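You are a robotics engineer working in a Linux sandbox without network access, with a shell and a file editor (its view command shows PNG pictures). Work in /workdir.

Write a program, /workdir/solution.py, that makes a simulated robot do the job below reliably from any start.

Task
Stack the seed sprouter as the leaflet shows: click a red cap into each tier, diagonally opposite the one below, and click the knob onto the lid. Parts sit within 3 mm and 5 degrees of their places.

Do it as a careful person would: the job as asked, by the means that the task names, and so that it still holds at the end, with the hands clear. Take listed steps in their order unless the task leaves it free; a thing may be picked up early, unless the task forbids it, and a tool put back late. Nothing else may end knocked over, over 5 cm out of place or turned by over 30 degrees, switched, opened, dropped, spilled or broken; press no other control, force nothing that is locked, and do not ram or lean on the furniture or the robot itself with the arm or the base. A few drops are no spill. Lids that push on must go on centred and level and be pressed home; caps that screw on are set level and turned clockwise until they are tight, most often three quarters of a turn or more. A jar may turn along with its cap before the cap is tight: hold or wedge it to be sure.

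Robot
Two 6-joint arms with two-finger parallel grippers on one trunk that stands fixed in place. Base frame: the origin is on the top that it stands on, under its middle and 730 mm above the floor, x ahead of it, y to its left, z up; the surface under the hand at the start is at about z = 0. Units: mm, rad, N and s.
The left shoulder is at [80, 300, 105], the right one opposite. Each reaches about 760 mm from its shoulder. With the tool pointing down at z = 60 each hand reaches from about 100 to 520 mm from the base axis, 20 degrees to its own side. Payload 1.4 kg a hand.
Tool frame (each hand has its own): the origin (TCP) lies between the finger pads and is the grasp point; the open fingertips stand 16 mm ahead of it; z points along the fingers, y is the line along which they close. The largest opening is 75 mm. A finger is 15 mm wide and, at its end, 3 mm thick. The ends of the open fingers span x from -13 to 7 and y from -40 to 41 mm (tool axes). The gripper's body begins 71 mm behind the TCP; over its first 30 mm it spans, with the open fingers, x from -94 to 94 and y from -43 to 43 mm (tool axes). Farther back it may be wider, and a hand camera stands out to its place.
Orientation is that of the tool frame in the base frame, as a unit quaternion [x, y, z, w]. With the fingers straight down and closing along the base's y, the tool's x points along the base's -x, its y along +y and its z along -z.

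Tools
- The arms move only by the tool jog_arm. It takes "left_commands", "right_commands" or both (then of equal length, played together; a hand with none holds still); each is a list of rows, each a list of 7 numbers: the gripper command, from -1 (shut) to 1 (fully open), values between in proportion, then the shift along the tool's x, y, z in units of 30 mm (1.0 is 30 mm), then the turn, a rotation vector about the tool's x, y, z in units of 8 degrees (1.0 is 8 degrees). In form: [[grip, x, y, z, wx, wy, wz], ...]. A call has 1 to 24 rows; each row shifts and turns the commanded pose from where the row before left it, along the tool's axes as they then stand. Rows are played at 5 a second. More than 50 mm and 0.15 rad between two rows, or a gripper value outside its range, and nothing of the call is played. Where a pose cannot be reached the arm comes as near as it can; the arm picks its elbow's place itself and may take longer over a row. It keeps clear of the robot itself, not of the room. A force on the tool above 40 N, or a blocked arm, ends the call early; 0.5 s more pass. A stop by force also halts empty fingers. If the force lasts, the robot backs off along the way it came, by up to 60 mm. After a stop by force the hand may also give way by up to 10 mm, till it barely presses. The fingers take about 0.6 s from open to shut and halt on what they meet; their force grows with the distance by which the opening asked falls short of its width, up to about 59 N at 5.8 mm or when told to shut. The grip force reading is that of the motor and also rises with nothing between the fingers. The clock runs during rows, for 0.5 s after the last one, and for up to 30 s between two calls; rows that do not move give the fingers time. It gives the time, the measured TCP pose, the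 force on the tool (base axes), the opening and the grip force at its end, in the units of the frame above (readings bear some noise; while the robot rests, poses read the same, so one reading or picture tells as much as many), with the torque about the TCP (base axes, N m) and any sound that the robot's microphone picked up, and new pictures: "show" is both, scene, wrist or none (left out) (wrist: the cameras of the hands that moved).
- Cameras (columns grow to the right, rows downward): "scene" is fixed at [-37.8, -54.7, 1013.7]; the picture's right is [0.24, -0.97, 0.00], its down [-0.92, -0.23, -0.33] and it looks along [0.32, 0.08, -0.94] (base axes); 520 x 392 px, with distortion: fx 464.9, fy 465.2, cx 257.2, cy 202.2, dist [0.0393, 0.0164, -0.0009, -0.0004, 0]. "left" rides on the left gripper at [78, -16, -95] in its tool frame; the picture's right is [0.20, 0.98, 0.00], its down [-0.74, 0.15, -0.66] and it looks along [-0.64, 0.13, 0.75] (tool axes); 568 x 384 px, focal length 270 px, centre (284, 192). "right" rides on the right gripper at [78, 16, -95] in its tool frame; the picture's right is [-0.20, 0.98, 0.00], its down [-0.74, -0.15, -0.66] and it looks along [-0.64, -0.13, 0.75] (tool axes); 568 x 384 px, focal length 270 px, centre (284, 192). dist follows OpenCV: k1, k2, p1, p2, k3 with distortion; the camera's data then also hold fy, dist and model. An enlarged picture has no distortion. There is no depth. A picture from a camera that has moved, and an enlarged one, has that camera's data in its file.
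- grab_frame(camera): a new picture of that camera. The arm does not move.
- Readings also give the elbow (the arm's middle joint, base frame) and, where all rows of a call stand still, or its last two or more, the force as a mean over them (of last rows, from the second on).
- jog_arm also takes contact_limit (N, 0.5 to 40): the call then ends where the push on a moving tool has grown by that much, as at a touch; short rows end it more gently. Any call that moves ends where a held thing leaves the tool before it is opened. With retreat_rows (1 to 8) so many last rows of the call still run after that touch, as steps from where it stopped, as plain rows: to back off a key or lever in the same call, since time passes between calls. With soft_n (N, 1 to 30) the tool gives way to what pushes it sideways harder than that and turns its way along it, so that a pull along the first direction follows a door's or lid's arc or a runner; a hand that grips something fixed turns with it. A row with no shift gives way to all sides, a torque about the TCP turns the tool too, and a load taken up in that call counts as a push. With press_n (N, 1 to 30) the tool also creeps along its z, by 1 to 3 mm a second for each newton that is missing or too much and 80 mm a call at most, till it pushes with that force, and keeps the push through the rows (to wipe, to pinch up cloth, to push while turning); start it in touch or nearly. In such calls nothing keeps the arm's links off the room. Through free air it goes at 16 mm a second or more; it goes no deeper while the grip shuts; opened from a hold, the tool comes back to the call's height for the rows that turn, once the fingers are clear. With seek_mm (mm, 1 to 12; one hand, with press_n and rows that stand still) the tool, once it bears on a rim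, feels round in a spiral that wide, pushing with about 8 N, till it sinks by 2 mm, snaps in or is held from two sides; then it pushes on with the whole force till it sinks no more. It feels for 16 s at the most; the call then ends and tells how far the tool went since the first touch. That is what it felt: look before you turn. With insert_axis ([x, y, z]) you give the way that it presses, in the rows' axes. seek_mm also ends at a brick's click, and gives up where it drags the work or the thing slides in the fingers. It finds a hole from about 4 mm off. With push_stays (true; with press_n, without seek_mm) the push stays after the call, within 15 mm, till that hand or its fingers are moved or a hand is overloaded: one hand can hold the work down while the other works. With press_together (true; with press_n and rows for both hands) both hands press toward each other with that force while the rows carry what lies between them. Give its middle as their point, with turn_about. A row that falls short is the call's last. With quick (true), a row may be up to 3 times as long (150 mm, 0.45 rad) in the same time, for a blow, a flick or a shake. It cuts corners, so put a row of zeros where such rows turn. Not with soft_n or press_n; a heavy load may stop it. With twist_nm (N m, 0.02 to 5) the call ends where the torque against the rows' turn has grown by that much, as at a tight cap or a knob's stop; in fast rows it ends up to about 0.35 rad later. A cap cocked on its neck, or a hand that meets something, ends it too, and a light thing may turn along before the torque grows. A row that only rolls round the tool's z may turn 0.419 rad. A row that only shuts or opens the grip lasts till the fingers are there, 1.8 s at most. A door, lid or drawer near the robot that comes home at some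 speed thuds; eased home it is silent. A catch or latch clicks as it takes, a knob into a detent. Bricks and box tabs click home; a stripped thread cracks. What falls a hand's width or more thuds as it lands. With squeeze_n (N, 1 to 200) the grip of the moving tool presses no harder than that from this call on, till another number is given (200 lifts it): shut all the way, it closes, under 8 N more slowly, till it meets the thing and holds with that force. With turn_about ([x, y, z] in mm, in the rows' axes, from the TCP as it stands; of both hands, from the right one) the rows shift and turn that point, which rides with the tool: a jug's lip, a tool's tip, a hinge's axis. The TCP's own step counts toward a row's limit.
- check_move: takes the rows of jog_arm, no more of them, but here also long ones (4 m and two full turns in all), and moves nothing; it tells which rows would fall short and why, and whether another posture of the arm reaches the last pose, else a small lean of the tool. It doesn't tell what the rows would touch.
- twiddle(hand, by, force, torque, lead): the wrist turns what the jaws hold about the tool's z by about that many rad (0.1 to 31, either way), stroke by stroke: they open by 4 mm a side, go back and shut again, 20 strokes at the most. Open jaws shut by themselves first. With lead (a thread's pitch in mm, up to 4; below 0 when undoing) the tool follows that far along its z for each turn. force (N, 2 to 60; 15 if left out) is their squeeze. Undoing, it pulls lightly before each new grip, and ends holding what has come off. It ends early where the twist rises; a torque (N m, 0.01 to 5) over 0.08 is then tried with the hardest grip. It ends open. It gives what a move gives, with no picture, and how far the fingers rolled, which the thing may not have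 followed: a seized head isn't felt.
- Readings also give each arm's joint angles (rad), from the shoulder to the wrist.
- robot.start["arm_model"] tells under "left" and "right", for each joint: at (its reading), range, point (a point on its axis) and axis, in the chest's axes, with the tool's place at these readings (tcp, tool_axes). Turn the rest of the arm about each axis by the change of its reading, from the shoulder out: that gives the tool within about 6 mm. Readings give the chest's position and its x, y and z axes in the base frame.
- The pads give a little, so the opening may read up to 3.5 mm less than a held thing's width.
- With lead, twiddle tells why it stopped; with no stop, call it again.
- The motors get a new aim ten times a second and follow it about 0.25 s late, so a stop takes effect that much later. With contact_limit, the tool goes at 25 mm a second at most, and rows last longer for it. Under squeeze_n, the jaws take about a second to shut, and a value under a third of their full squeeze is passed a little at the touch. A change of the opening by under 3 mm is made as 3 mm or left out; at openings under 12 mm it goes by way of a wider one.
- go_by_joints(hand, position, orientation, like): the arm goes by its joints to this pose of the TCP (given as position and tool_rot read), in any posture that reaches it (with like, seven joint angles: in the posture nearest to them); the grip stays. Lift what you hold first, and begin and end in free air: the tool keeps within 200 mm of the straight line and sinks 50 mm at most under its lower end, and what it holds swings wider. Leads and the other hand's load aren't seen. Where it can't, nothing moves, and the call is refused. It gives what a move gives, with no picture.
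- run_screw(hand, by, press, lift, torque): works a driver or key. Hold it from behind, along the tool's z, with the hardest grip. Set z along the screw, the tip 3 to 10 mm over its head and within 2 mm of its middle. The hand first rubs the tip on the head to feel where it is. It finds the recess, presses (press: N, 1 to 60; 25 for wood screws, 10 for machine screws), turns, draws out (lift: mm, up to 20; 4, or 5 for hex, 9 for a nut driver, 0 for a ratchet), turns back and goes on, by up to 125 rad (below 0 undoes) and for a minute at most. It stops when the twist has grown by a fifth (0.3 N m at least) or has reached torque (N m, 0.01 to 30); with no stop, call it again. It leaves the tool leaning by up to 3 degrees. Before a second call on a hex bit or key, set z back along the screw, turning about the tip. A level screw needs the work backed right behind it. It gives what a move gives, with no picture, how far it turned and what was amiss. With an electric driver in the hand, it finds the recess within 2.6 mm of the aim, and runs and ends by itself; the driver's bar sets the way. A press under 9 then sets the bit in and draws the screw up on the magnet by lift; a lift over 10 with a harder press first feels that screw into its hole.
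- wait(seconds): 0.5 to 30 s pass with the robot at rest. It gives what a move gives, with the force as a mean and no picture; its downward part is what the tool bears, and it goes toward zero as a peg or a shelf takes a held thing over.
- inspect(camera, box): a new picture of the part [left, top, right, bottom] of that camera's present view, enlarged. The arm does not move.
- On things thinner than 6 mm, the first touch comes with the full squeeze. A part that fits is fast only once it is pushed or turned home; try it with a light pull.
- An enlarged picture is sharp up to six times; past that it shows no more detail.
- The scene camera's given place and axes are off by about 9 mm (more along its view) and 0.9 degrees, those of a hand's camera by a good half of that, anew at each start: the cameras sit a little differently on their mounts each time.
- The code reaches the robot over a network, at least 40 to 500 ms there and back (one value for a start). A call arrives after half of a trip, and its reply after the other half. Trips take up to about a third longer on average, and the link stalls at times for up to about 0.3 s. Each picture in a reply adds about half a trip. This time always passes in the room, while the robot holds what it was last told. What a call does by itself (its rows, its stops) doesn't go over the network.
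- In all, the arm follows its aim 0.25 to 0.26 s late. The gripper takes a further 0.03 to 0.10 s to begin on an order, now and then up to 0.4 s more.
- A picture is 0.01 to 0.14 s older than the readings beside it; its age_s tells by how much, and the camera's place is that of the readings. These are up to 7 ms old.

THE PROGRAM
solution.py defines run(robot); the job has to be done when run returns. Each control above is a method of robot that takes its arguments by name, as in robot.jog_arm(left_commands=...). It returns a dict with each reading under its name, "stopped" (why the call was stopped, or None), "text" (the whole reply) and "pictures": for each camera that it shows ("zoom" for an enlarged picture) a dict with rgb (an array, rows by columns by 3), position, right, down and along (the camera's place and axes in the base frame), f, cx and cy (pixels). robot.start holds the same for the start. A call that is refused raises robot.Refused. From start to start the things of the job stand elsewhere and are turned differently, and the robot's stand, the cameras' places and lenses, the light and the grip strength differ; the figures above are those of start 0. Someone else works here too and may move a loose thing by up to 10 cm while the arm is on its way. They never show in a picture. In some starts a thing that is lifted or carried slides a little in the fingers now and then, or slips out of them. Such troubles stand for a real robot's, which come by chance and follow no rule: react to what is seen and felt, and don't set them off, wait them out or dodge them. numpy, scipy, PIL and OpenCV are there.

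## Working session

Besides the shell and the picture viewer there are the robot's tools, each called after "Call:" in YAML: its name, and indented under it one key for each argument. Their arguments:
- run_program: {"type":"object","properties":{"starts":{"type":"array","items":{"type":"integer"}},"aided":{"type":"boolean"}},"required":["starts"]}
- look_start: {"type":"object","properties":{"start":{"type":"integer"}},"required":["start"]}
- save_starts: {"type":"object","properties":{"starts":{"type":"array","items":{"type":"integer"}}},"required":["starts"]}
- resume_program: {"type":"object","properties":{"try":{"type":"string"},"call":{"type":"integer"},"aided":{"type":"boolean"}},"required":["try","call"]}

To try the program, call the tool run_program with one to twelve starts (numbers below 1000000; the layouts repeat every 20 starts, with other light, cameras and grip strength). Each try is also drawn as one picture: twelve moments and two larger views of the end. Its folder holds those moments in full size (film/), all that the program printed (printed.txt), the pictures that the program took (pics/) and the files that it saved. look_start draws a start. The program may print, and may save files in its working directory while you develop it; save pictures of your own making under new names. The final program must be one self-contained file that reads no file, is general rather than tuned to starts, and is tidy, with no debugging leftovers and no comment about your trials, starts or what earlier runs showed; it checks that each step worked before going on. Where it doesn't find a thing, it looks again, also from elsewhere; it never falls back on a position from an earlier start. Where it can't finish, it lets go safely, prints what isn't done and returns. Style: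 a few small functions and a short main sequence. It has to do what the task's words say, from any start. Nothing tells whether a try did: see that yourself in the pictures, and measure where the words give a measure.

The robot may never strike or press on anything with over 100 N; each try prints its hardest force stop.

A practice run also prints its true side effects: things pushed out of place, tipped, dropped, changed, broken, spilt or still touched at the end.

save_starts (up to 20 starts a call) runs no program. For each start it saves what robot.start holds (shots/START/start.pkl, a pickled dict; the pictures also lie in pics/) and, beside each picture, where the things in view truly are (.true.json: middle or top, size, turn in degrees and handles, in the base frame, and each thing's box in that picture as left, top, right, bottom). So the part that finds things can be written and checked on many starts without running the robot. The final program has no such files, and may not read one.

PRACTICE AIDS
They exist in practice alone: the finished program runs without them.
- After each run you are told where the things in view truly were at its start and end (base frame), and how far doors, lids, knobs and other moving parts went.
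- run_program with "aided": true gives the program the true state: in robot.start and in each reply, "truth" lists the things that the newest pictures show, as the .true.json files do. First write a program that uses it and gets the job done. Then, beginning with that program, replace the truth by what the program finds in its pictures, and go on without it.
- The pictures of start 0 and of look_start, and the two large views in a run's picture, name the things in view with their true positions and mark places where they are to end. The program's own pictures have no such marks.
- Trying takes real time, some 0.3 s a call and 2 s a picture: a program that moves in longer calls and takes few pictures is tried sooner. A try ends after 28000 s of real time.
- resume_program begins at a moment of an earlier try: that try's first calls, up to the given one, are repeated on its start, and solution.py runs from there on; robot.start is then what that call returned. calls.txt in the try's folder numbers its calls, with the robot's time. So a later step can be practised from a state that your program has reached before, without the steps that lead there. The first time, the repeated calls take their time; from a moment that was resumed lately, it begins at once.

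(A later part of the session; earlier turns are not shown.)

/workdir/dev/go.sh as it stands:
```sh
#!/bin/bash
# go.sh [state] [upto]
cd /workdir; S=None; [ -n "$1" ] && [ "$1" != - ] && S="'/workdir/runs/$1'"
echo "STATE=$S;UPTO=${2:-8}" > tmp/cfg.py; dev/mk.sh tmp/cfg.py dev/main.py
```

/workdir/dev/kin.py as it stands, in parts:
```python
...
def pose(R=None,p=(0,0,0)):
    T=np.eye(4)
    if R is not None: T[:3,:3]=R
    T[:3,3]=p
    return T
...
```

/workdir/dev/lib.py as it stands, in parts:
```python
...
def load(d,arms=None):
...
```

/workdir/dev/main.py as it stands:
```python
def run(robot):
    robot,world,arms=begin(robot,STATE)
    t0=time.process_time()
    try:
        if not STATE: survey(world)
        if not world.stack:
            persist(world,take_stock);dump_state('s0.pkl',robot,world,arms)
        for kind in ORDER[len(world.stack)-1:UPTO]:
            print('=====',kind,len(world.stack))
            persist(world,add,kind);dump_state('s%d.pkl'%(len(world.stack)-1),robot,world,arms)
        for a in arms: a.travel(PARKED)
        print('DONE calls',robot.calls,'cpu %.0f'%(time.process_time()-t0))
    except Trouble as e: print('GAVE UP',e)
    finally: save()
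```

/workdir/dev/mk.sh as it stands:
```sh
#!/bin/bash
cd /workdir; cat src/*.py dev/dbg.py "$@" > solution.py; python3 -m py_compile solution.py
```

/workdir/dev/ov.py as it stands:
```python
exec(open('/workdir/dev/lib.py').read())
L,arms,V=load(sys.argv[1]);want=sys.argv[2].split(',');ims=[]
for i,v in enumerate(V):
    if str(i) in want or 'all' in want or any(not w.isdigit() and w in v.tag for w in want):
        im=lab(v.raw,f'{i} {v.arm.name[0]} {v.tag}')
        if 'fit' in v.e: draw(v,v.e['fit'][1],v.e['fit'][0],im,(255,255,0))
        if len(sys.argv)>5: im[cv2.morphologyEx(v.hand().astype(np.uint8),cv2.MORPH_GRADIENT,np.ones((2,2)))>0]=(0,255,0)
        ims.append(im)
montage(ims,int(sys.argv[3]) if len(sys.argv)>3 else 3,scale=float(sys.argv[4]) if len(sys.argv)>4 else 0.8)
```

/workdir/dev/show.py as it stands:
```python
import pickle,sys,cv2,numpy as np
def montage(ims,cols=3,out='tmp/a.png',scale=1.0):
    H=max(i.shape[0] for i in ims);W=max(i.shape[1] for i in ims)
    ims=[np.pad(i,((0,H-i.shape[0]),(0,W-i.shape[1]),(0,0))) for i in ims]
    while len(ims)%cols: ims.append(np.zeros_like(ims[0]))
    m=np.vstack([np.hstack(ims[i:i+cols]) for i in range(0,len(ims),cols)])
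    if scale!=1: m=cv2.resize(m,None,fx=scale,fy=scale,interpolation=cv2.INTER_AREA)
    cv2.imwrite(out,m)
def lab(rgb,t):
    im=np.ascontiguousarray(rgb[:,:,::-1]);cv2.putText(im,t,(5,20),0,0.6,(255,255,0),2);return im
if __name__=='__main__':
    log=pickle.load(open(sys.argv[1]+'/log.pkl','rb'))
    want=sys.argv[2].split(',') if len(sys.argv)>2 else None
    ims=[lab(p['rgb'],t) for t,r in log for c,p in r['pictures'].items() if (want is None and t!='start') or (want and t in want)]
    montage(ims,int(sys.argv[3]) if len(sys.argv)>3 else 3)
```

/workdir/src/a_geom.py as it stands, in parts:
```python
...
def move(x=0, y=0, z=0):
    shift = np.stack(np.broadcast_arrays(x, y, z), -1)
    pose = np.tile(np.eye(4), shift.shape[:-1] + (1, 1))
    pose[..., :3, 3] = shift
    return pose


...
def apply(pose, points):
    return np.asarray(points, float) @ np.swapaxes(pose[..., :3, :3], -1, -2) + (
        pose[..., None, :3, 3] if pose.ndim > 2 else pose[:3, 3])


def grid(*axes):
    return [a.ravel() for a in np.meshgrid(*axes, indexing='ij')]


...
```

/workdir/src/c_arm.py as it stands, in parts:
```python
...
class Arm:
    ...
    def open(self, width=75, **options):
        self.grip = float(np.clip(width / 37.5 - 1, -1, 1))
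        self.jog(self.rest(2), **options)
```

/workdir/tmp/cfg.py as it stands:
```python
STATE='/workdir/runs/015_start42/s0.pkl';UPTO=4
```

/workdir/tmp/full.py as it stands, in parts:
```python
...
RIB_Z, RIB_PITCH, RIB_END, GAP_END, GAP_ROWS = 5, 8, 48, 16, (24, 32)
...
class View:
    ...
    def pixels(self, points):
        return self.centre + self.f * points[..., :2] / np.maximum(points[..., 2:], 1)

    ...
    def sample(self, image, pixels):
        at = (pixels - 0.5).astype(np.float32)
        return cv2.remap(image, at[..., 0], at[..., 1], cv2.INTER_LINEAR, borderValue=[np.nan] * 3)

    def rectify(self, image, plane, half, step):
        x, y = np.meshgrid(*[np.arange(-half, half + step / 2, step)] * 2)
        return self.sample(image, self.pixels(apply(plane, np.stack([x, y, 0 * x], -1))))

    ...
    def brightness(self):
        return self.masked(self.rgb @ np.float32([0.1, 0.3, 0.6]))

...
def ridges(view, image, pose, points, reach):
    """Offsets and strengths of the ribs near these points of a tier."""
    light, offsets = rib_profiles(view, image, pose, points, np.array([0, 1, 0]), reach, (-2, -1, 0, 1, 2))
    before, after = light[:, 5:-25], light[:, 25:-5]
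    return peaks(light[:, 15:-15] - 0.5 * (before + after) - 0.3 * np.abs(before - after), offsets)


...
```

```bash
cd /workdir && cut -c1-200 runs/023_start42/printed.txt | head -62; dev/go.sh 023_start42/s4.pkl 8
```

```text
  [144 #0] <genexpr> tier share 0.99 [-0.9 -1.2 -0.5 -0.4  0.1  0.1] w 0.0
  [144 #0] examine tier True [271.8 250.5  31.5] lean 0 yaw -90 ([268.0, 252.0, 32.0], -90.0, 0, [10.0, 54.0])
  [147 #1] <genexpr> tier share 0.92 [-0.4  2.7 -0.2 -0.6  0.1  0.2] w 0.0
  [147 #1] examine tier True [ 275.2 -266.7   31.6] lean 1 yaw -90 ([270.0, -266.0, 32.0], -90.0, 0, [10.0, 54.0])
  [149 #2] <genexpr> base share 0.99 [-0.8  3.5 -0.2  0.2  0.7  0.1] w 0.0
  [149 #2] examine base True [249.4 -23.6  27.2] lean 1 yaw 61 ([245.0, -25.0, 25.0], 151.0, 0, [0.0, 50.0])
  [151 #3] <genexpr> lid share 0.92 [ 1.8  0.2 -0.8  0.   0.2 -0.2] w 0.0
  [151 #3] examine lid True [ 491.2 -316.9   20.9] lean 0 yaw 77 ([485.0, -312.0, 22.0], -103.0, 0, [10.0, 33.0])
  [154 #4] <genexpr> tier share 0.99 [-1.   9.4 -0.9 -0.4  0.1 -0.1] w 0.0
  [154 #4] examine tier True [406.7 290.9  31. ] lean 0 yaw -90 ([403.0, 293.0, 32.0], -90.0, 0, [10.0, 54.0])
  [159 #6] examine cap True [173.2 325.2  10.1] lean 85 yaw -126 ([172.0, 329.0, 9.0], 55.0, 90, [0.0, 18.0])
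  [168 #9] examine cap True [ 182.6 -380.8   10.5] lean 89 yaw -69 ([179.0, -381.0, 9.0], 111.0, 90, [0.0, 18.0])
  [174 #11] examine cap True [430.8 376.1  19.2] lean 89 yaw 128 ([426.0, 378.0, 19.0], -142.0, 90, [8.0, 30.0])
  [180 #13] examine knob True [ 331.2 -434.8   25.5] lean 0 yaw -20 ([327.0, -433.0, 24.0], 63.0, 0, [10.0, 38.0])
state s0.pkl at call 180
===== tier 1
PLAN tier left 1.00 last  w 27 from [271.8 250.5  31.5] to [249.2 -23.8  45.2] tilts -0 0
PLAN tier right 1.00 last  w 27 from [ 275.2 -266.7   31.6] to [249.2 -23.8  45.2] tilts -1 0
PLAN tier left 1.00 last  w 27 from [406.7 290.9  31. ] to [249.2 -23.8  45.2] tilts 0 0
  [185 #14] confirm base share 1.01 [ 0.5 -5.9  0.5 -0.1  0.7 -0.1] w 27.0
  [189 #15] confirm tier share 0.96 [ 0.3 -0.3  0.2  0.1  0.1  0.3] w 27.0
  [200 #16] check_hold tier share 0.92 [-0.1  0.5 -0.3 -0.   0.   0.5] w 2.7
  [213] lower tier rest -0.9 [-0.5 -0.2] ([245.0, -26.0, 66.0], 151.0, 0, [43.0, 88.0])
  [219 #17] confirm tier share 0.95 [ 0.4  1.2  0.   0.2 -0.3  0. ] w 14.7
state s1.pkl at call 219
===== cap 2
PLAN cap left 0.93 lean 90  w 42 from [173.2 325.2  10.1] to [260. 455.   9.] tilts -3 2
PLAN cap right -0.45 lean 19  w 28 from [ 182.6 -380.8   10.5] to [ 245.  -475.     2.9] tilts -21 49
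PLAN cap left 0.33 lean 5  w 28 from [430.8 376.1  19.2] to [425.  455.    0.8] tilts 49 -35
  [223 #18] confirm cap share 1.00 [ 0.9  1.9 -0.1 -1.7  1.6 -0. ] w 41.7
  [246] lower cap rest 0.7 [-0.3  0.2] ([251.0, 465.0, 10.0], 129.0, 94, [0.0, 20.0])
  [255 #20] examine cap True [253.5 463.3  11.1] lean 90 yaw 120 ([251.0, 464.0, 9.0], -150.0, 90, [-1.0, 19.0])
PLAN cap left 0.70 lean 5  w 42 from [253.5 463.3  11.1] to [260.  470.    0.8] tilts -38 47
PLAN cap right -0.45 lean 19  w 28 from [ 182.6 -380.8   10.5] to [ 245.  -475.     2.9] tilts -21 49
PLAN cap left 0.33 lean 5  w 28 from [430.8 376.1  19.2] to [425.  455.    0.8] tilts 49 -35
  [259 #21] confirm cap share 1.00 [-1.5 -1.5 -0.1 -0.3  0.1 -0. ] w 41.5
  [282] lower cap rest -0.1 [2.  1.3] ([260.0, 471.0, 12.0], 175.0, 4, [0.0, 23.0])
  [291 #23] examine cap True [261.8 471.7  10.9] lean 1 yaw -40 ([259.0, 471.0, 11.0], 175.0, 0, [0.0, 22.0])
PLAN cap left 1.00 last  w 42 from [261.8 471.7  10.9] to [211.6 -39.9  50.2] tilts 1 0
PLAN cap right -0.45 lean 19  w 28 from [ 182.6 -380.8   10.5] to [ 245.  -475.     2.9] tilts -21 49
PLAN cap left 0.33 lean 5  w 28 from [430.8 376.1  19.2] to [425.  455.    0.8] tilts 49 -35
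  [294 #24] confirm cap share 0.99 [-0.3 -2.7  0.2 -0.3  0.6  0.2] w 42.4
  [305 #25] check_hold cap share 1.06 [ 0.2 -0.1 -0.6  0.4  0.2  0. ] w 16.9
  [306 #26] confirm tier share 0.59 [-1.2 -0.3 -0.4  0.7  0.3 -0.1] w 16.9
  [319] lower cap rest 0.6 [ 0.3 -0.2] ([206.0, -37.0, 59.0], 66.0, 0, [48.0, 70.0])
    bear 8 F [0.3 0.3 7.5] moved [ 0.9  0.8 -0.8] turned 0.3 clip 0.32
    bear 11 F [ 0.  -1.3 11.1] moved [ 1.1  0.7 -1.1] turned 0.3 clip 0.32
    bear 14 F [-0.6  0.5 13. ] moved [ 0.1  0.8 -1.5] turned 0.4 clip 0.32
    bear 17 F [ 0.   0.2 16. ] moved [ 0.9  1.2 -1.7] turned 0.4 clip 0.32
  [call 324 go_by_joints says: heard: snap ['heard'] ]
    bear 20 F [-0.4  0.8 17.8] moved [ 1.5  1.9 -3.1] turned 0.8 clip 0.32
state s2.pkl at call 330
===== tier 3
PLAN tier right 0.93 last  w 27 from [ 275.2 -266.7   31.6] to [248.5 -29.5  81.8] tilts 9 10
PLAN tier left 0.93 last  w 27 from [406.7 290.9  31. ] to [248.5 -29.5  81.8] tilts 10 10
  [336 #27] confirm tier share 0.95 [ 0.7  3.6 -1.1 -0.1 -0.3  0.1] w 27.0
  [340 #28] confirm tier share 0.97 [ 1.2 -0.7 -0.4  0.2 -0.2 -0.4] w 27.0
  [350 #29] check_hold tier share 0.76 [ 0.3  0.  -0.1  0.5 -0.2 -0.3] w 2.7
  [365] lower tier rest -0.2 [-0.7  0.4] ([244.0, -26.0, 65.0], 151.0, 0, [43.0, 87.0])
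  [371 #30] confirm tier share 0.85 [-0.3 -0.2  0.3 -0.2  0.2  0.1] w 14.7
state s3.pkl at call 371
===== cap 4
```

Call:
resume_program:
  try: "023_start42"
  call: 462
  aided: true

```text
start 42: the program ran to its end; ended at 1375 s after 464 calls; force stops 0; side effects: none; picture: runs/024_start42/film.png
truly, at the start (base frame, mm): sprouter base middle [245.0, -25.0, 25.0], turned 151.0 degrees; sprouting tier middle [268.0, 252.0, 32.0], turned -90.0 degrees; sprouting tier middle [422.0, 252.0, 32.0], turned -90.0 degrees; sprouting tier middle [270.0, -266.0, 32.0], turned -90.0 degrees; sprouter lid middle [485.0, -312.0, 22.0], turned -103.0 degrees; siphon cap middle [172.0, 329.0, 9.0], turned 55.0 degrees; siphon cap middle [428.0, 379.0, 19.0], turned -54.0 degrees; siphon cap middle [179.0, -381.0, 9.0], turned 111.0 degrees; sprouter knob middle [327.0, -433.0, 24.0], turned 63.0 degrees; sprouter tray board middle [345.0, 300.0, 5.0], turned -90.0 degrees; sprouter lid board middle [347.0, -314.0, 5.0], turned -90.0 degrees; leaflet middle [610.0, 0.0, 133.0], turned -90.0 degrees
truly, at the end (base frame, mm): sprouter base middle [244.0, -25.0, 25.0], turned 151.0 degrees; sprouting tier middle [244.0, -26.0, 65.0], turned 151.0 degrees; sprouting tier middle [244.0, -24.0, 139.0], turned 151.0 degrees; sprouting tier middle [244.0, -25.0, 102.0], turned -29.0 degrees; sprouter lid middle [244.0, -23.0, 166.0], turned -119.0 degrees; sprouter knob middle [244.0, -23.0, 179.0], turned 144.0 degrees; sprouter lid board middle [347.0, -314.0, 5.0], turned -90.0 degrees; sprouter tray board middle [345.0, 300.0, 5.0], turned -90.0 degrees
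] confirm lid share 0.89 [ 0.7  2.   0.2  0.1 -0.1  0.2] w 35.9
  [804 #28] check_hold lid share 0.85 [ 0.1 -0.2 -1.   0.3  0.7 -0. ] w 10.8
  [817] lower lid rest -0.5 [0.4 0.8] ([243.0, -24.0, 166.0], -119.0, 0, [154.0, 177.0])
  [823 #29] confirm lid share 0.79 [-0.1 -0.9  0.3  1.   0.9  0.4] w 22.8
state s7.pkl at call 823
===== knob 8
PLAN knob right 0.83 last  w 54 from [ 331.2 -434.8   25.5] to [251.1 -25.9 167.6] tilts 24 24
  [827 #30] confirm knob share 1.00 [ 1.5 -2.8 -0.1 -0.4 -0.3  0. ] w 53.9
  [841 #31] check_hold knob share 0.98 [ 0.3  0.2 -0.3  0.2  0.6 -0.2] w 28.8
  [842 #32] confirm lid share 0.79 [-1.3  1.9 -0.7  0.3 -0.1 -0. ] w 28.8
  [854] lower knob rest 10.2 [-0.5 -0.1] ([243.0, -23.0, 189.0], 144.0, 1, [175.0, 204.0])
  [856 #33] check_hold knob share 1.01 [-0. -0.  0.  0. -0. -0.] w 28.6
  [857 #34] confirm lid share 0.76 [0.4 0.1 0.1 0.7 0.1 0.1] w 28.6
  [863] lower knob rest 9.8 [-1.1 -0.1] ([243.0, -24.0, 189.0], 143.0, 1, [175.0, 204.0])
  [865 #35] check_hold knob share 1.03 [-0.  -0.  -0.  -0.   0.1 -0.1] w 28.6
  [866 #36] confirm lid share 0.73 [ 0.3 -0.1 -0.1  0.7 -0.1 -0. ] w 28.6
  [872] lower knob rest 11.8 [-0.5  0.3] ([245.0, -22.0, 191.0], 144.0, 1, [177.0, 205.0])
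  [874 #37] check_hold knob share 1.02 [ 0.  0. -0. -0.  0. -0.] w 28.6
  [875 #38] confirm lid share 0.73 [ 0.3 -0.4  0.1  0.5  0.  -0.2] w 28.6
  [886] lower knob rest 10.0 [ 1.3 -0.1] ([243.0, -23.0, 190.0], 143.0, 1, [175.0, 204.0])
  [888 #39] check_hold knob share 1.02 [-0.  -0.1  0.1  0.  -0.  -0. ] w 28.6
  [889 #40] confirm lid share 0.73 [-1.2  0.7  0.2  0.5  0.   0.2] w 28.6
  [897] lower knob rest 11.7 [-0.1  0. ] ([244.0, -21.0, 191.0], 143.0, 1, [177.0, 205.0])
  [899 #41] check_hold knob share 1.01 [-0.  -0.  -0.   0.   0.2  0. ] w 28.6
  [900 #42] confirm lid share 0.77 [ 0.3 -0.2 -0.4  0.7  0.1  0.1] w 28.6
  [911] lower knob rest 1.3 [-0.9  1. ] ([244.0, -24.0, 180.0], 144.0, 1, [166.0, 195.0])
    bear 8 F [-0.2 -0.8  6.1] moved [ 0.  -1.  -0.9] turned 0.3 clip 0.31
    bear 11 F [-0.5 -0.1  9.6] moved [ 0.1 -1.6 -1.4] turned 0.4 clip 0.29
    bear 14 F [-0.9  0.4 12.3] moved [-0.  -2.2 -1.9] turned 0.7 clip 0.27
    bear 17 F [ 1.3  0.  14.9] moved [-0.8 -3.  -2.5] turned 0.8 clip 0.25
    bear 20 F [ 0.   0.3 17.4] moved [-1.2 -3.1 -2.9] turned 1.1 clip 0.23
  [call 917 go_by_joints says: heard: snap ['heard'] ]
    bear 23 F [ 1.2  0.6 20.3] moved [-1.9 -4.  -5.7] turned 1.6 clip 0.21
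state s8.pkl at call 923
DONE calls 926 cpu 9
```

```bash
cd /workdir && cut -c1-200 runs/024_start42/printed.txt | head -120
```

```text
===== tier 5
PLAN tier left 0.86 last  w 27 from [406.7 290.9  31. ] to [248.5 -25.6 117.6] tilts 20 20
  [468 #0] confirm tier share 0.69 [ 9.8 -7.1  0.5 -0.8  0.3  0.2] w 27.0
  [472 #1] confirm tier share 0.95 [ 0.6  2.7 -0.   0.3  0.4  0.2] w 27.0
  [484 #2] check_hold tier share 0.98 [ 0.8 -0.5 -0.2 -0.1 -0.1  0.8] w 2.7
  [496] lower tier rest 6.0 [ 1.2 -0.8] ([252.0, -31.0, 146.0], 151.0, 1, [123.0, 168.0])
  [498 #3] check_hold tier share 0.93 [-0.1 -0.1  0.1  0.2  0.1 -0.1] w 2.7
  [507] lower tier rest 6.2 [ 0.7 -2.5] ([253.0, -32.0, 146.0], 151.0, 1, [123.0, 168.0])
  [509 #4] check_hold tier share 0.94 [ 0. -0.  0. -0. -0. -0.] w 2.7
  [520] lower tier rest 6.2 [ 1.5 -2.1] ([255.0, -33.0, 145.0], 151.0, 1, [123.0, 168.0])
  [522 #5] check_hold tier share 0.94 [ 0.   0.  -0.  -0.   0.1  0. ] w 2.7
  [533] lower tier rest 6.0 [ 1.7 -1.3] ([251.0, -32.0, 146.0], 151.0, 1, [122.0, 169.0])
  [535 #6] check_hold tier share 0.93 [-0.1  0.   0.1  0.   0.  -0. ] w 2.7
  [543] lower tier rest 5.8 [ 3.6 -3.9] ([255.0, -33.0, 145.0], 151.0, 1, [122.0, 169.0])
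  [546 #7] check_hold tier share 0.95 [ 0.1  0.  -0.  -0.1  0.   0. ] w 2.7
  [552] lower tier rest 6.3 [ 1.2 -1.5] ([254.0, -34.0, 146.0], 151.0, 1, [123.0, 169.0])
  [554 #8] check_hold tier share 0.94 [ 0. -0.  0.  0.  0. -0.] w 2.7
  [561] lower tier rest 6.4 [ 1.2 -1.9] ([255.0, -30.0, 146.0], 151.0, 1, [123.0, 168.0])
  [563 #9] check_hold tier share 0.95 [ 0.  -0.  -0.1  0.   0.1  0. ] w 2.7
  [574] lower tier rest 6.5 [ 1.3 -1.8] ([250.0, -35.0, 146.0], 151.0, 1, [123.0, 169.0])
  [576 #10] check_hold tier share 0.95 [ 0.  -0.1  0.   0.1 -0.  -0. ] w 2.7
  [587] lower tier rest 6.0 [ 2.  -1.9] ([251.0, -30.0, 145.0], 151.0, 1, [123.0, 168.0])
  [589 #11] check_hold tier share 0.95 [ 0.  0. -0. -0. -0. -0.] w 2.7
  [599] lower tier rest 6.6 [ 0.9 -2.4] ([255.0, -35.0, 146.0], 151.0, 1, [123.0, 169.0])
Trying again, as the tier does not go into its seat
  [616] lower tier rest -0.7 [-0.1 -0.8] ([404.0, 67.0, 22.0], 151.0, 0, [0.0, 44.0])
  [624 #12] <genexpr> tier share 0.99 [-0.6  0.9  1.   0.3  0.1  0.2] w 0.0
  [624 #12] examine tier True [409.5  65.1  22.3] lean 0 yaw 152 ([403.0, 68.0, 22.0], 151.0, 0, [0.0, 44.0])
PLAN tier right 0.86 last  w 27 from [409.5  65.1  22.3] to [258.2 -32.6 118.1] tilts 20 20
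  [630 #13] confirm tier share 0.56 [-8.8  7.2  0.1  0.1  0.2 -0.1] w 25.9
  [633 #14] confirm tier share 0.81 [ 0.7  1.6  1.2 -0.7 -0.6 -0.5] w 25.9
  [648 #15] check_hold tier share 0.89 [ 0.7  0.5  2.1 -0.2  0.2 -0.2] w 2.7
  [663] lower tier rest -0.6 [-0.3  0.7] ([244.0, -25.0, 102.0], -29.0, 0, [80.0, 124.0])
  [669 #16] confirm tier share 0.77 [-0.6 -0.1  0.4  0.5 -0.7  0.2] w 14.7
state s5.pkl at call 669
===== cap 6
PLAN cap right 0.56 lean 90 rough w 50.4 from [ 182.6 -380.8   10.5] to [ 245. -475.    9.] tilts 0 -0
  [673 #17] confirm cap share 0.93 [ 1.2 -4.1  0.2 -0.1  0.5 -0.1] w 50.7
  [703] lower cap rest -1.4 [ 0.4 -0.2] ([236.0, -461.0, 9.0], 39.0, 92, [-2.0, 20.0])
  [712 #19] examine cap True [ 241.8 -465.5    9.7] lean 90 yaw -61 ([237.0, -461.0, 9.0], 29.0, 90, [-3.0, 21.0])
PLAN cap right 0.56 lean 5  w 42 from [ 241.8 -465.5    9.7] to [ 245.  -475.     0.8] tilts 46 -39
  [715 #20] confirm cap share 0.78 [ 1.6 -1.5  1.2 -0.1 -1.3  0.2] w 41.9
  [735] lower cap rest -1.8 [ 1.4 -0.1] ([243.0, -470.0, 12.0], -160.0, 5, [0.0, 24.0])
  [744 #22] examine cap True [ 245.9 -473.6   10.7] lean 1 yaw 16 ([242.0, -469.0, 11.0], -159.0, 0, [0.0, 22.0])
PLAN cap right 0.78 last  w 42 from [ 245.9 -473.6   10.7] to [210.9 -35.9 122.8] tilts 11 12
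  [748 #23] confirm cap share 1.00 [ 2.8  0.8  0.5 -0.5 -0.4 -0.3] w 42.1
  [760 #24] check_hold cap share 1.06 [ 0.2 -0.5 -0.1 -0.1 -0.  -0. ] w 16.9
  [761 #25] confirm tier share 0.70 [ 0.3 -0.1 -0.3 -0.3 -0.2 -0.2] w 16.9
  [775] lower cap rest 0.5 [0.7 0.2] ([205.0, -36.0, 133.0], -112.0, 1, [122.0, 144.0])
    bear 8 F [ 0.7 -0.4  6.1] moved [-0.1 -0.3 -0.6] turned 0.3 clip 0.31
    bear 11 F [ 0.5  0.  10.1] moved [-0.5 -0.1 -0.8] turned 0.3 clip 0.30
    bear 14 F [ 0.6  1.1 13.2] moved [ 0.1 -0.6 -1.1] turned 0.3 clip 0.30
  [call 779 go_by_joints says: heard: snap ['heard'] ]
    bear 17 F [ 0.8 -0.3 15.5] moved [-0.7 -0.7 -2.2] turned 0.6 clip 0.30
state s6.pkl at call 785
===== lid 7
PLAN lid right 0.83 last  w 36 from [ 491.2 -316.9   20.9] to [249.1 -24.7 154.5] tilts 24 24
  [788 #26] confirm tier share 0.80 [ 1.5 -1.6  0.3 -0.2  0.1 -0.8] w 35.9
  [792 #27] confirm lid share 0.89 [ 0.7  2.   0.2  0.1 -0.1  0.2] w 35.9
  [804 #28] check_hold lid share 0.85 [ 0.1 -0.2 -1.   0.3  0.7 -0. ] w 10.8
  [817] lower lid rest -0.5 [0.4 0.8] ([243.0, -24.0, 166.0], -119.0, 0, [154.0, 177.0])
  [823 #29] confirm lid share 0.79 [-0.1 -0.9  0.3  1.   0.9  0.4] w 22.8
state s7.pkl at call 823
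===== knob 8
PLAN knob right 0.83 last  w 54 from [ 331.2 -434.8   25.5] to [251.1 -25.9 167.6] tilts 24 24
  [827 #30] confirm knob share 1.00 [ 1.5 -2.8 -0.1 -0.4 -0.3  0. ] w 53.9
  [841 #31] check_hold knob share 0.98 [ 0.3  0.2 -0.3  0.2  0.6 -0.2] w 28.8
  [842 #32] confirm lid share 0.79 [-1.3  1.9 -0.7  0.3 -0.1 -0. ] w 28.8
  [854] lower knob rest 10.2 [-0.5 -0.1] ([243.0, -23.0, 189.0], 144.0, 1, [175.0, 204.0])
  [856 #33] check_hold knob share 1.01 [-0. -0.  0.  0. -0. -0.] w 28.6
  [857 #34] confirm lid share 0.76 [0.4 0.1 0.1 0.7 0.1 0.1] w 28.6
  [863] lower knob rest 9.8 [-1.1 -0.1] ([243.0, -24.0, 189.0], 143.0, 1, [175.0, 204.0])
  [865 #35] check_hold knob share 1.03 [-0.  -0.  -0.  -0.   0.1 -0.1] w 28.6
  [866 #36] confirm lid share 0.73 [ 0.3 -0.1 -0.1  0.7 -0.1 -0. ] w 28.6
  [872] lower knob rest 11.8 [-0.5  0.3] ([245.0, -22.0, 191.0], 144.0, 1, [177.0, 205.0])
  [874 #37] check_hold knob share 1.02 [ 0.  0. -0. -0.  0. -0.] w 28.6
  [875 #38] confirm lid share 0.73 [ 0.3 -0.4  0.1  0.5  0.  -0.2] w 28.6
  [886] lower knob rest 10.0 [ 1.3 -0.1] ([243.0, -23.0, 190.0], 143.0, 1, [175.0, 204.0])
  [888 #39] check_hold knob share 1.02 [-0.  -0.1  0.1  0.  -0.  -0. ] w 28.6
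  [889 #40] confirm lid share 0.73 [-1.2  0.7  0.2  0.5  0.   0.2] w 28.6
  [897] lower knob rest 11.7 [-0.1  0. ] ([244.0, -21.0, 191.0], 143.0, 1, [177.0, 205.0])
  [899 #41] check_hold knob share 1.01 [-0.  -0.  -0.   0.   0.2  0. ] w 28.6
  [900 #42] confirm lid share 0.77 [ 0.3 -0.2 -0.4  0.7  0.1  0.1] w 28.6
  [911] lower knob rest 1.3 [-0.9  1. ] ([244.0, -24.0, 180.0], 144.0, 1, [166.0, 195.0])
    bear 8 F [-0.2 -0.8  6.1] moved [ 0.  -1.  -0.9] turned 0.3 clip 0.31
    bear 11 F [-0.5 -0.1  9.6] moved [ 0.1 -1.6 -1.4] turned 0.4 clip 0.29
    bear 14 F [-0.9  0.4 12.3] moved [-0.  -2.2 -1.9] turned 0.7 clip 0.27
    bear 17 F [ 1.3  0.  14.9] moved [-0.8 -3.  -2.5] turned 0.8 clip 0.25
    bear 20 F [ 0.   0.3 17.4] moved [-1.2 -3.1 -2.9] turned 1.1 clip 0.23
  [call 917 go_by_joints says: heard: snap ['heard'] ]
    bear 23 F [ 1.2  0.6 20.3] moved [-1.9 -4.  -5.7] turned 1.6 clip 0.21
state s8.pkl at call 923
DONE calls 926 cpu 9
```

View /workdir/runs/024_start42/film.png

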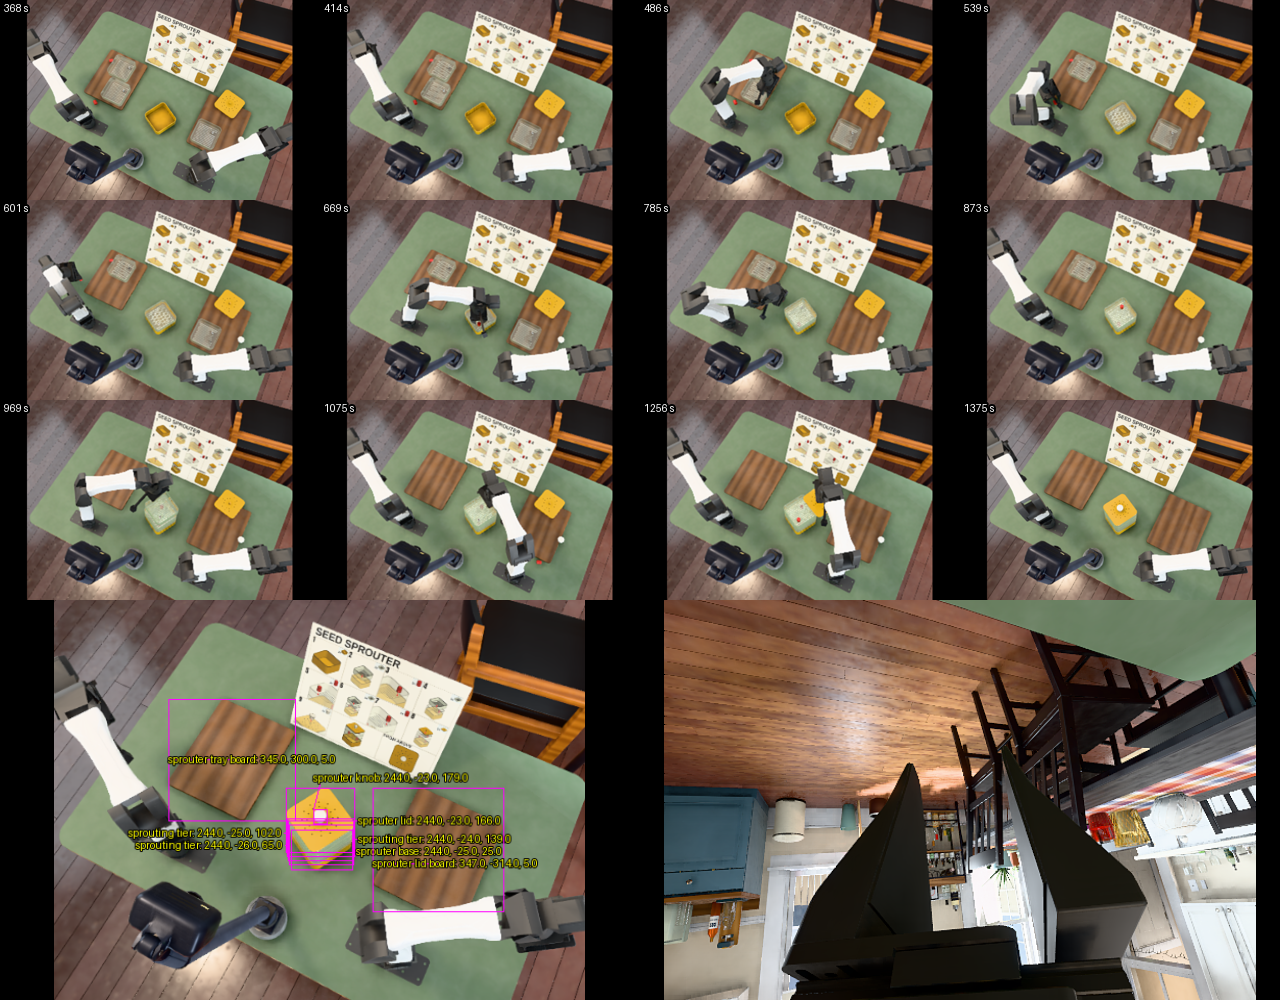

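```bash
cd /workdir && python3 dev/ov.py runs/024_start42 0,26,28,29,31,32,42,25 4 0.7
```

```text
(no output)
```

View /workdir/tmp/a.png

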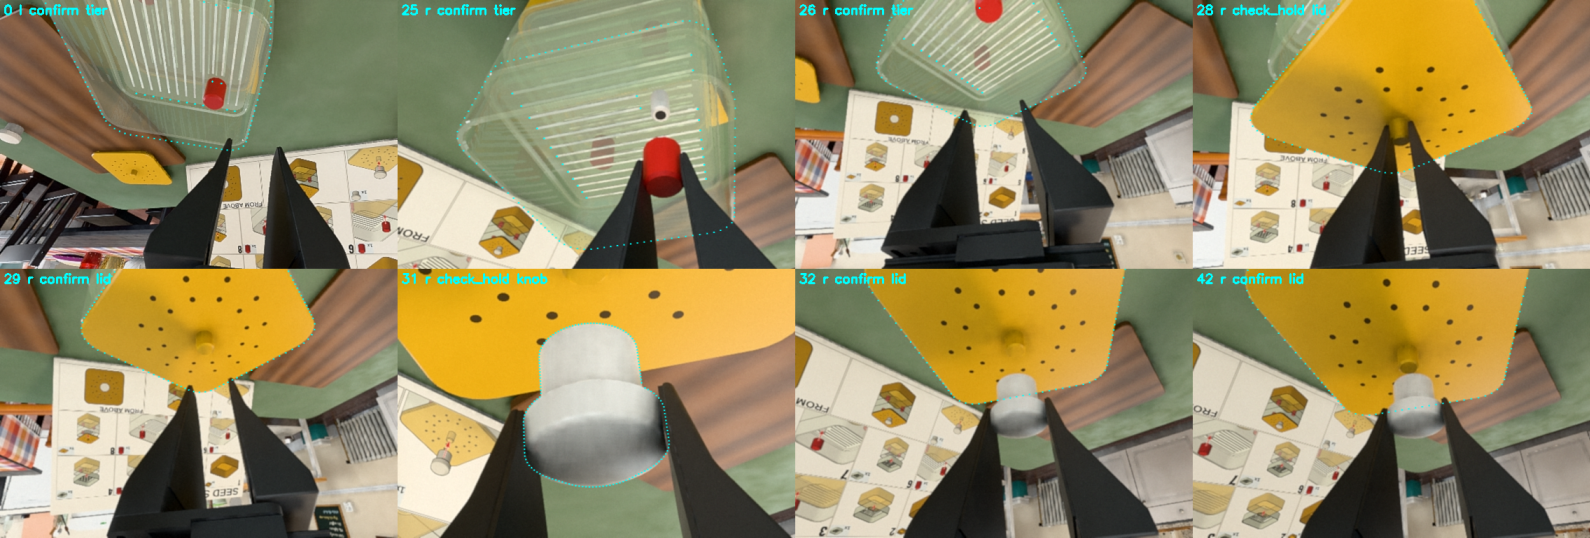

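```bash
cd /workdir && cat > tmp/r.py <<'E'
exec(open('/workdir/dev/lib.py').read())
L,arms,V=load('runs/024_start42');ims=[]
for i in (0,13,26,25):
    v=V[i];pose=v.e['fit'][1];image=v.brightness()
    x, y = grid(np.arange(-44, 45, 8), np.arange(-72, 73, RIB_PITCH))
    points = np.c_[x, y, 0 * x + RIB_Z]
    s = ridges(v, image, pose, points, 0.8)[1]
    vis = ~np.isnan(v.sample(image, v.pixels(apply(pose, points))[None])[0])
    if i==0: print(np.where(vis,s,-1).reshape(12,-1).round().astype(int))
    f=v.rectify(v.raw,pose@move(z=RIB_Z),80,0.33);im=np.ascontiguousarray(f[:,:,::-1])
    for yy in range(-48,49,8):
        for xx in (-48,16 if yy in GAP_ROWS else 48): cv2.circle(im,(int((xx+80)/.33),int((yy+80)/.33)),2,(255,0,255),-1)
    ims.append(im)
cv2.imwrite('tmp/a.png',np.vstack([np.hstack(ims[:2]),np.hstack(ims[2:])]))
E
python3 tmp/r.py
```

```text
[[ -1  -1  -1  -1  -1  -1  -1  -1  -1   0  57  35  45  43  52  43   0 -12   0]
 [ -1  -1  -1  -1   0   0  55  58  48  60  54  34  46  43  54  42   0   0   0]
 [  0   0   0  70  69  68  54  63  50  58  57  40  47  44  61  51   0   0   0]
 [  0   0   0  76  73  71  61  63  52  62  61  41  46  52  59  46   0   0   0]
 [  0   0   0  77  70  67  50  55  48  62  62  39  52  52  60  54   0   0   0]
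 [  0   0   3  74  73  71  56  65  38  61  63  38  52  47  65  48   0   0   1]
 [ -2   0   0  73  70  65  57  57  46  54  59  43  51  43  47  52   0   0   1]
 [  0   0   0  77  71  69  61  68  58  60  54  42 -18   0  43  34   0   0   0]
 [  0   0   0  71  63  67  70  57  57  64  56  22   0   0  24  35   0   0   0]
 [ -2   0   0  75  69  64  69  65  61  62  46  31   0   0  19  46   0   0   0]
 [ -4   0   0  56  70  65  66  71  61  54  46  34   0  10  21  48   0   0   0]
 [  3   0   0   0   0   0   0   0   0   2   3   0   0   0  -1   0   0   0   0]]
```

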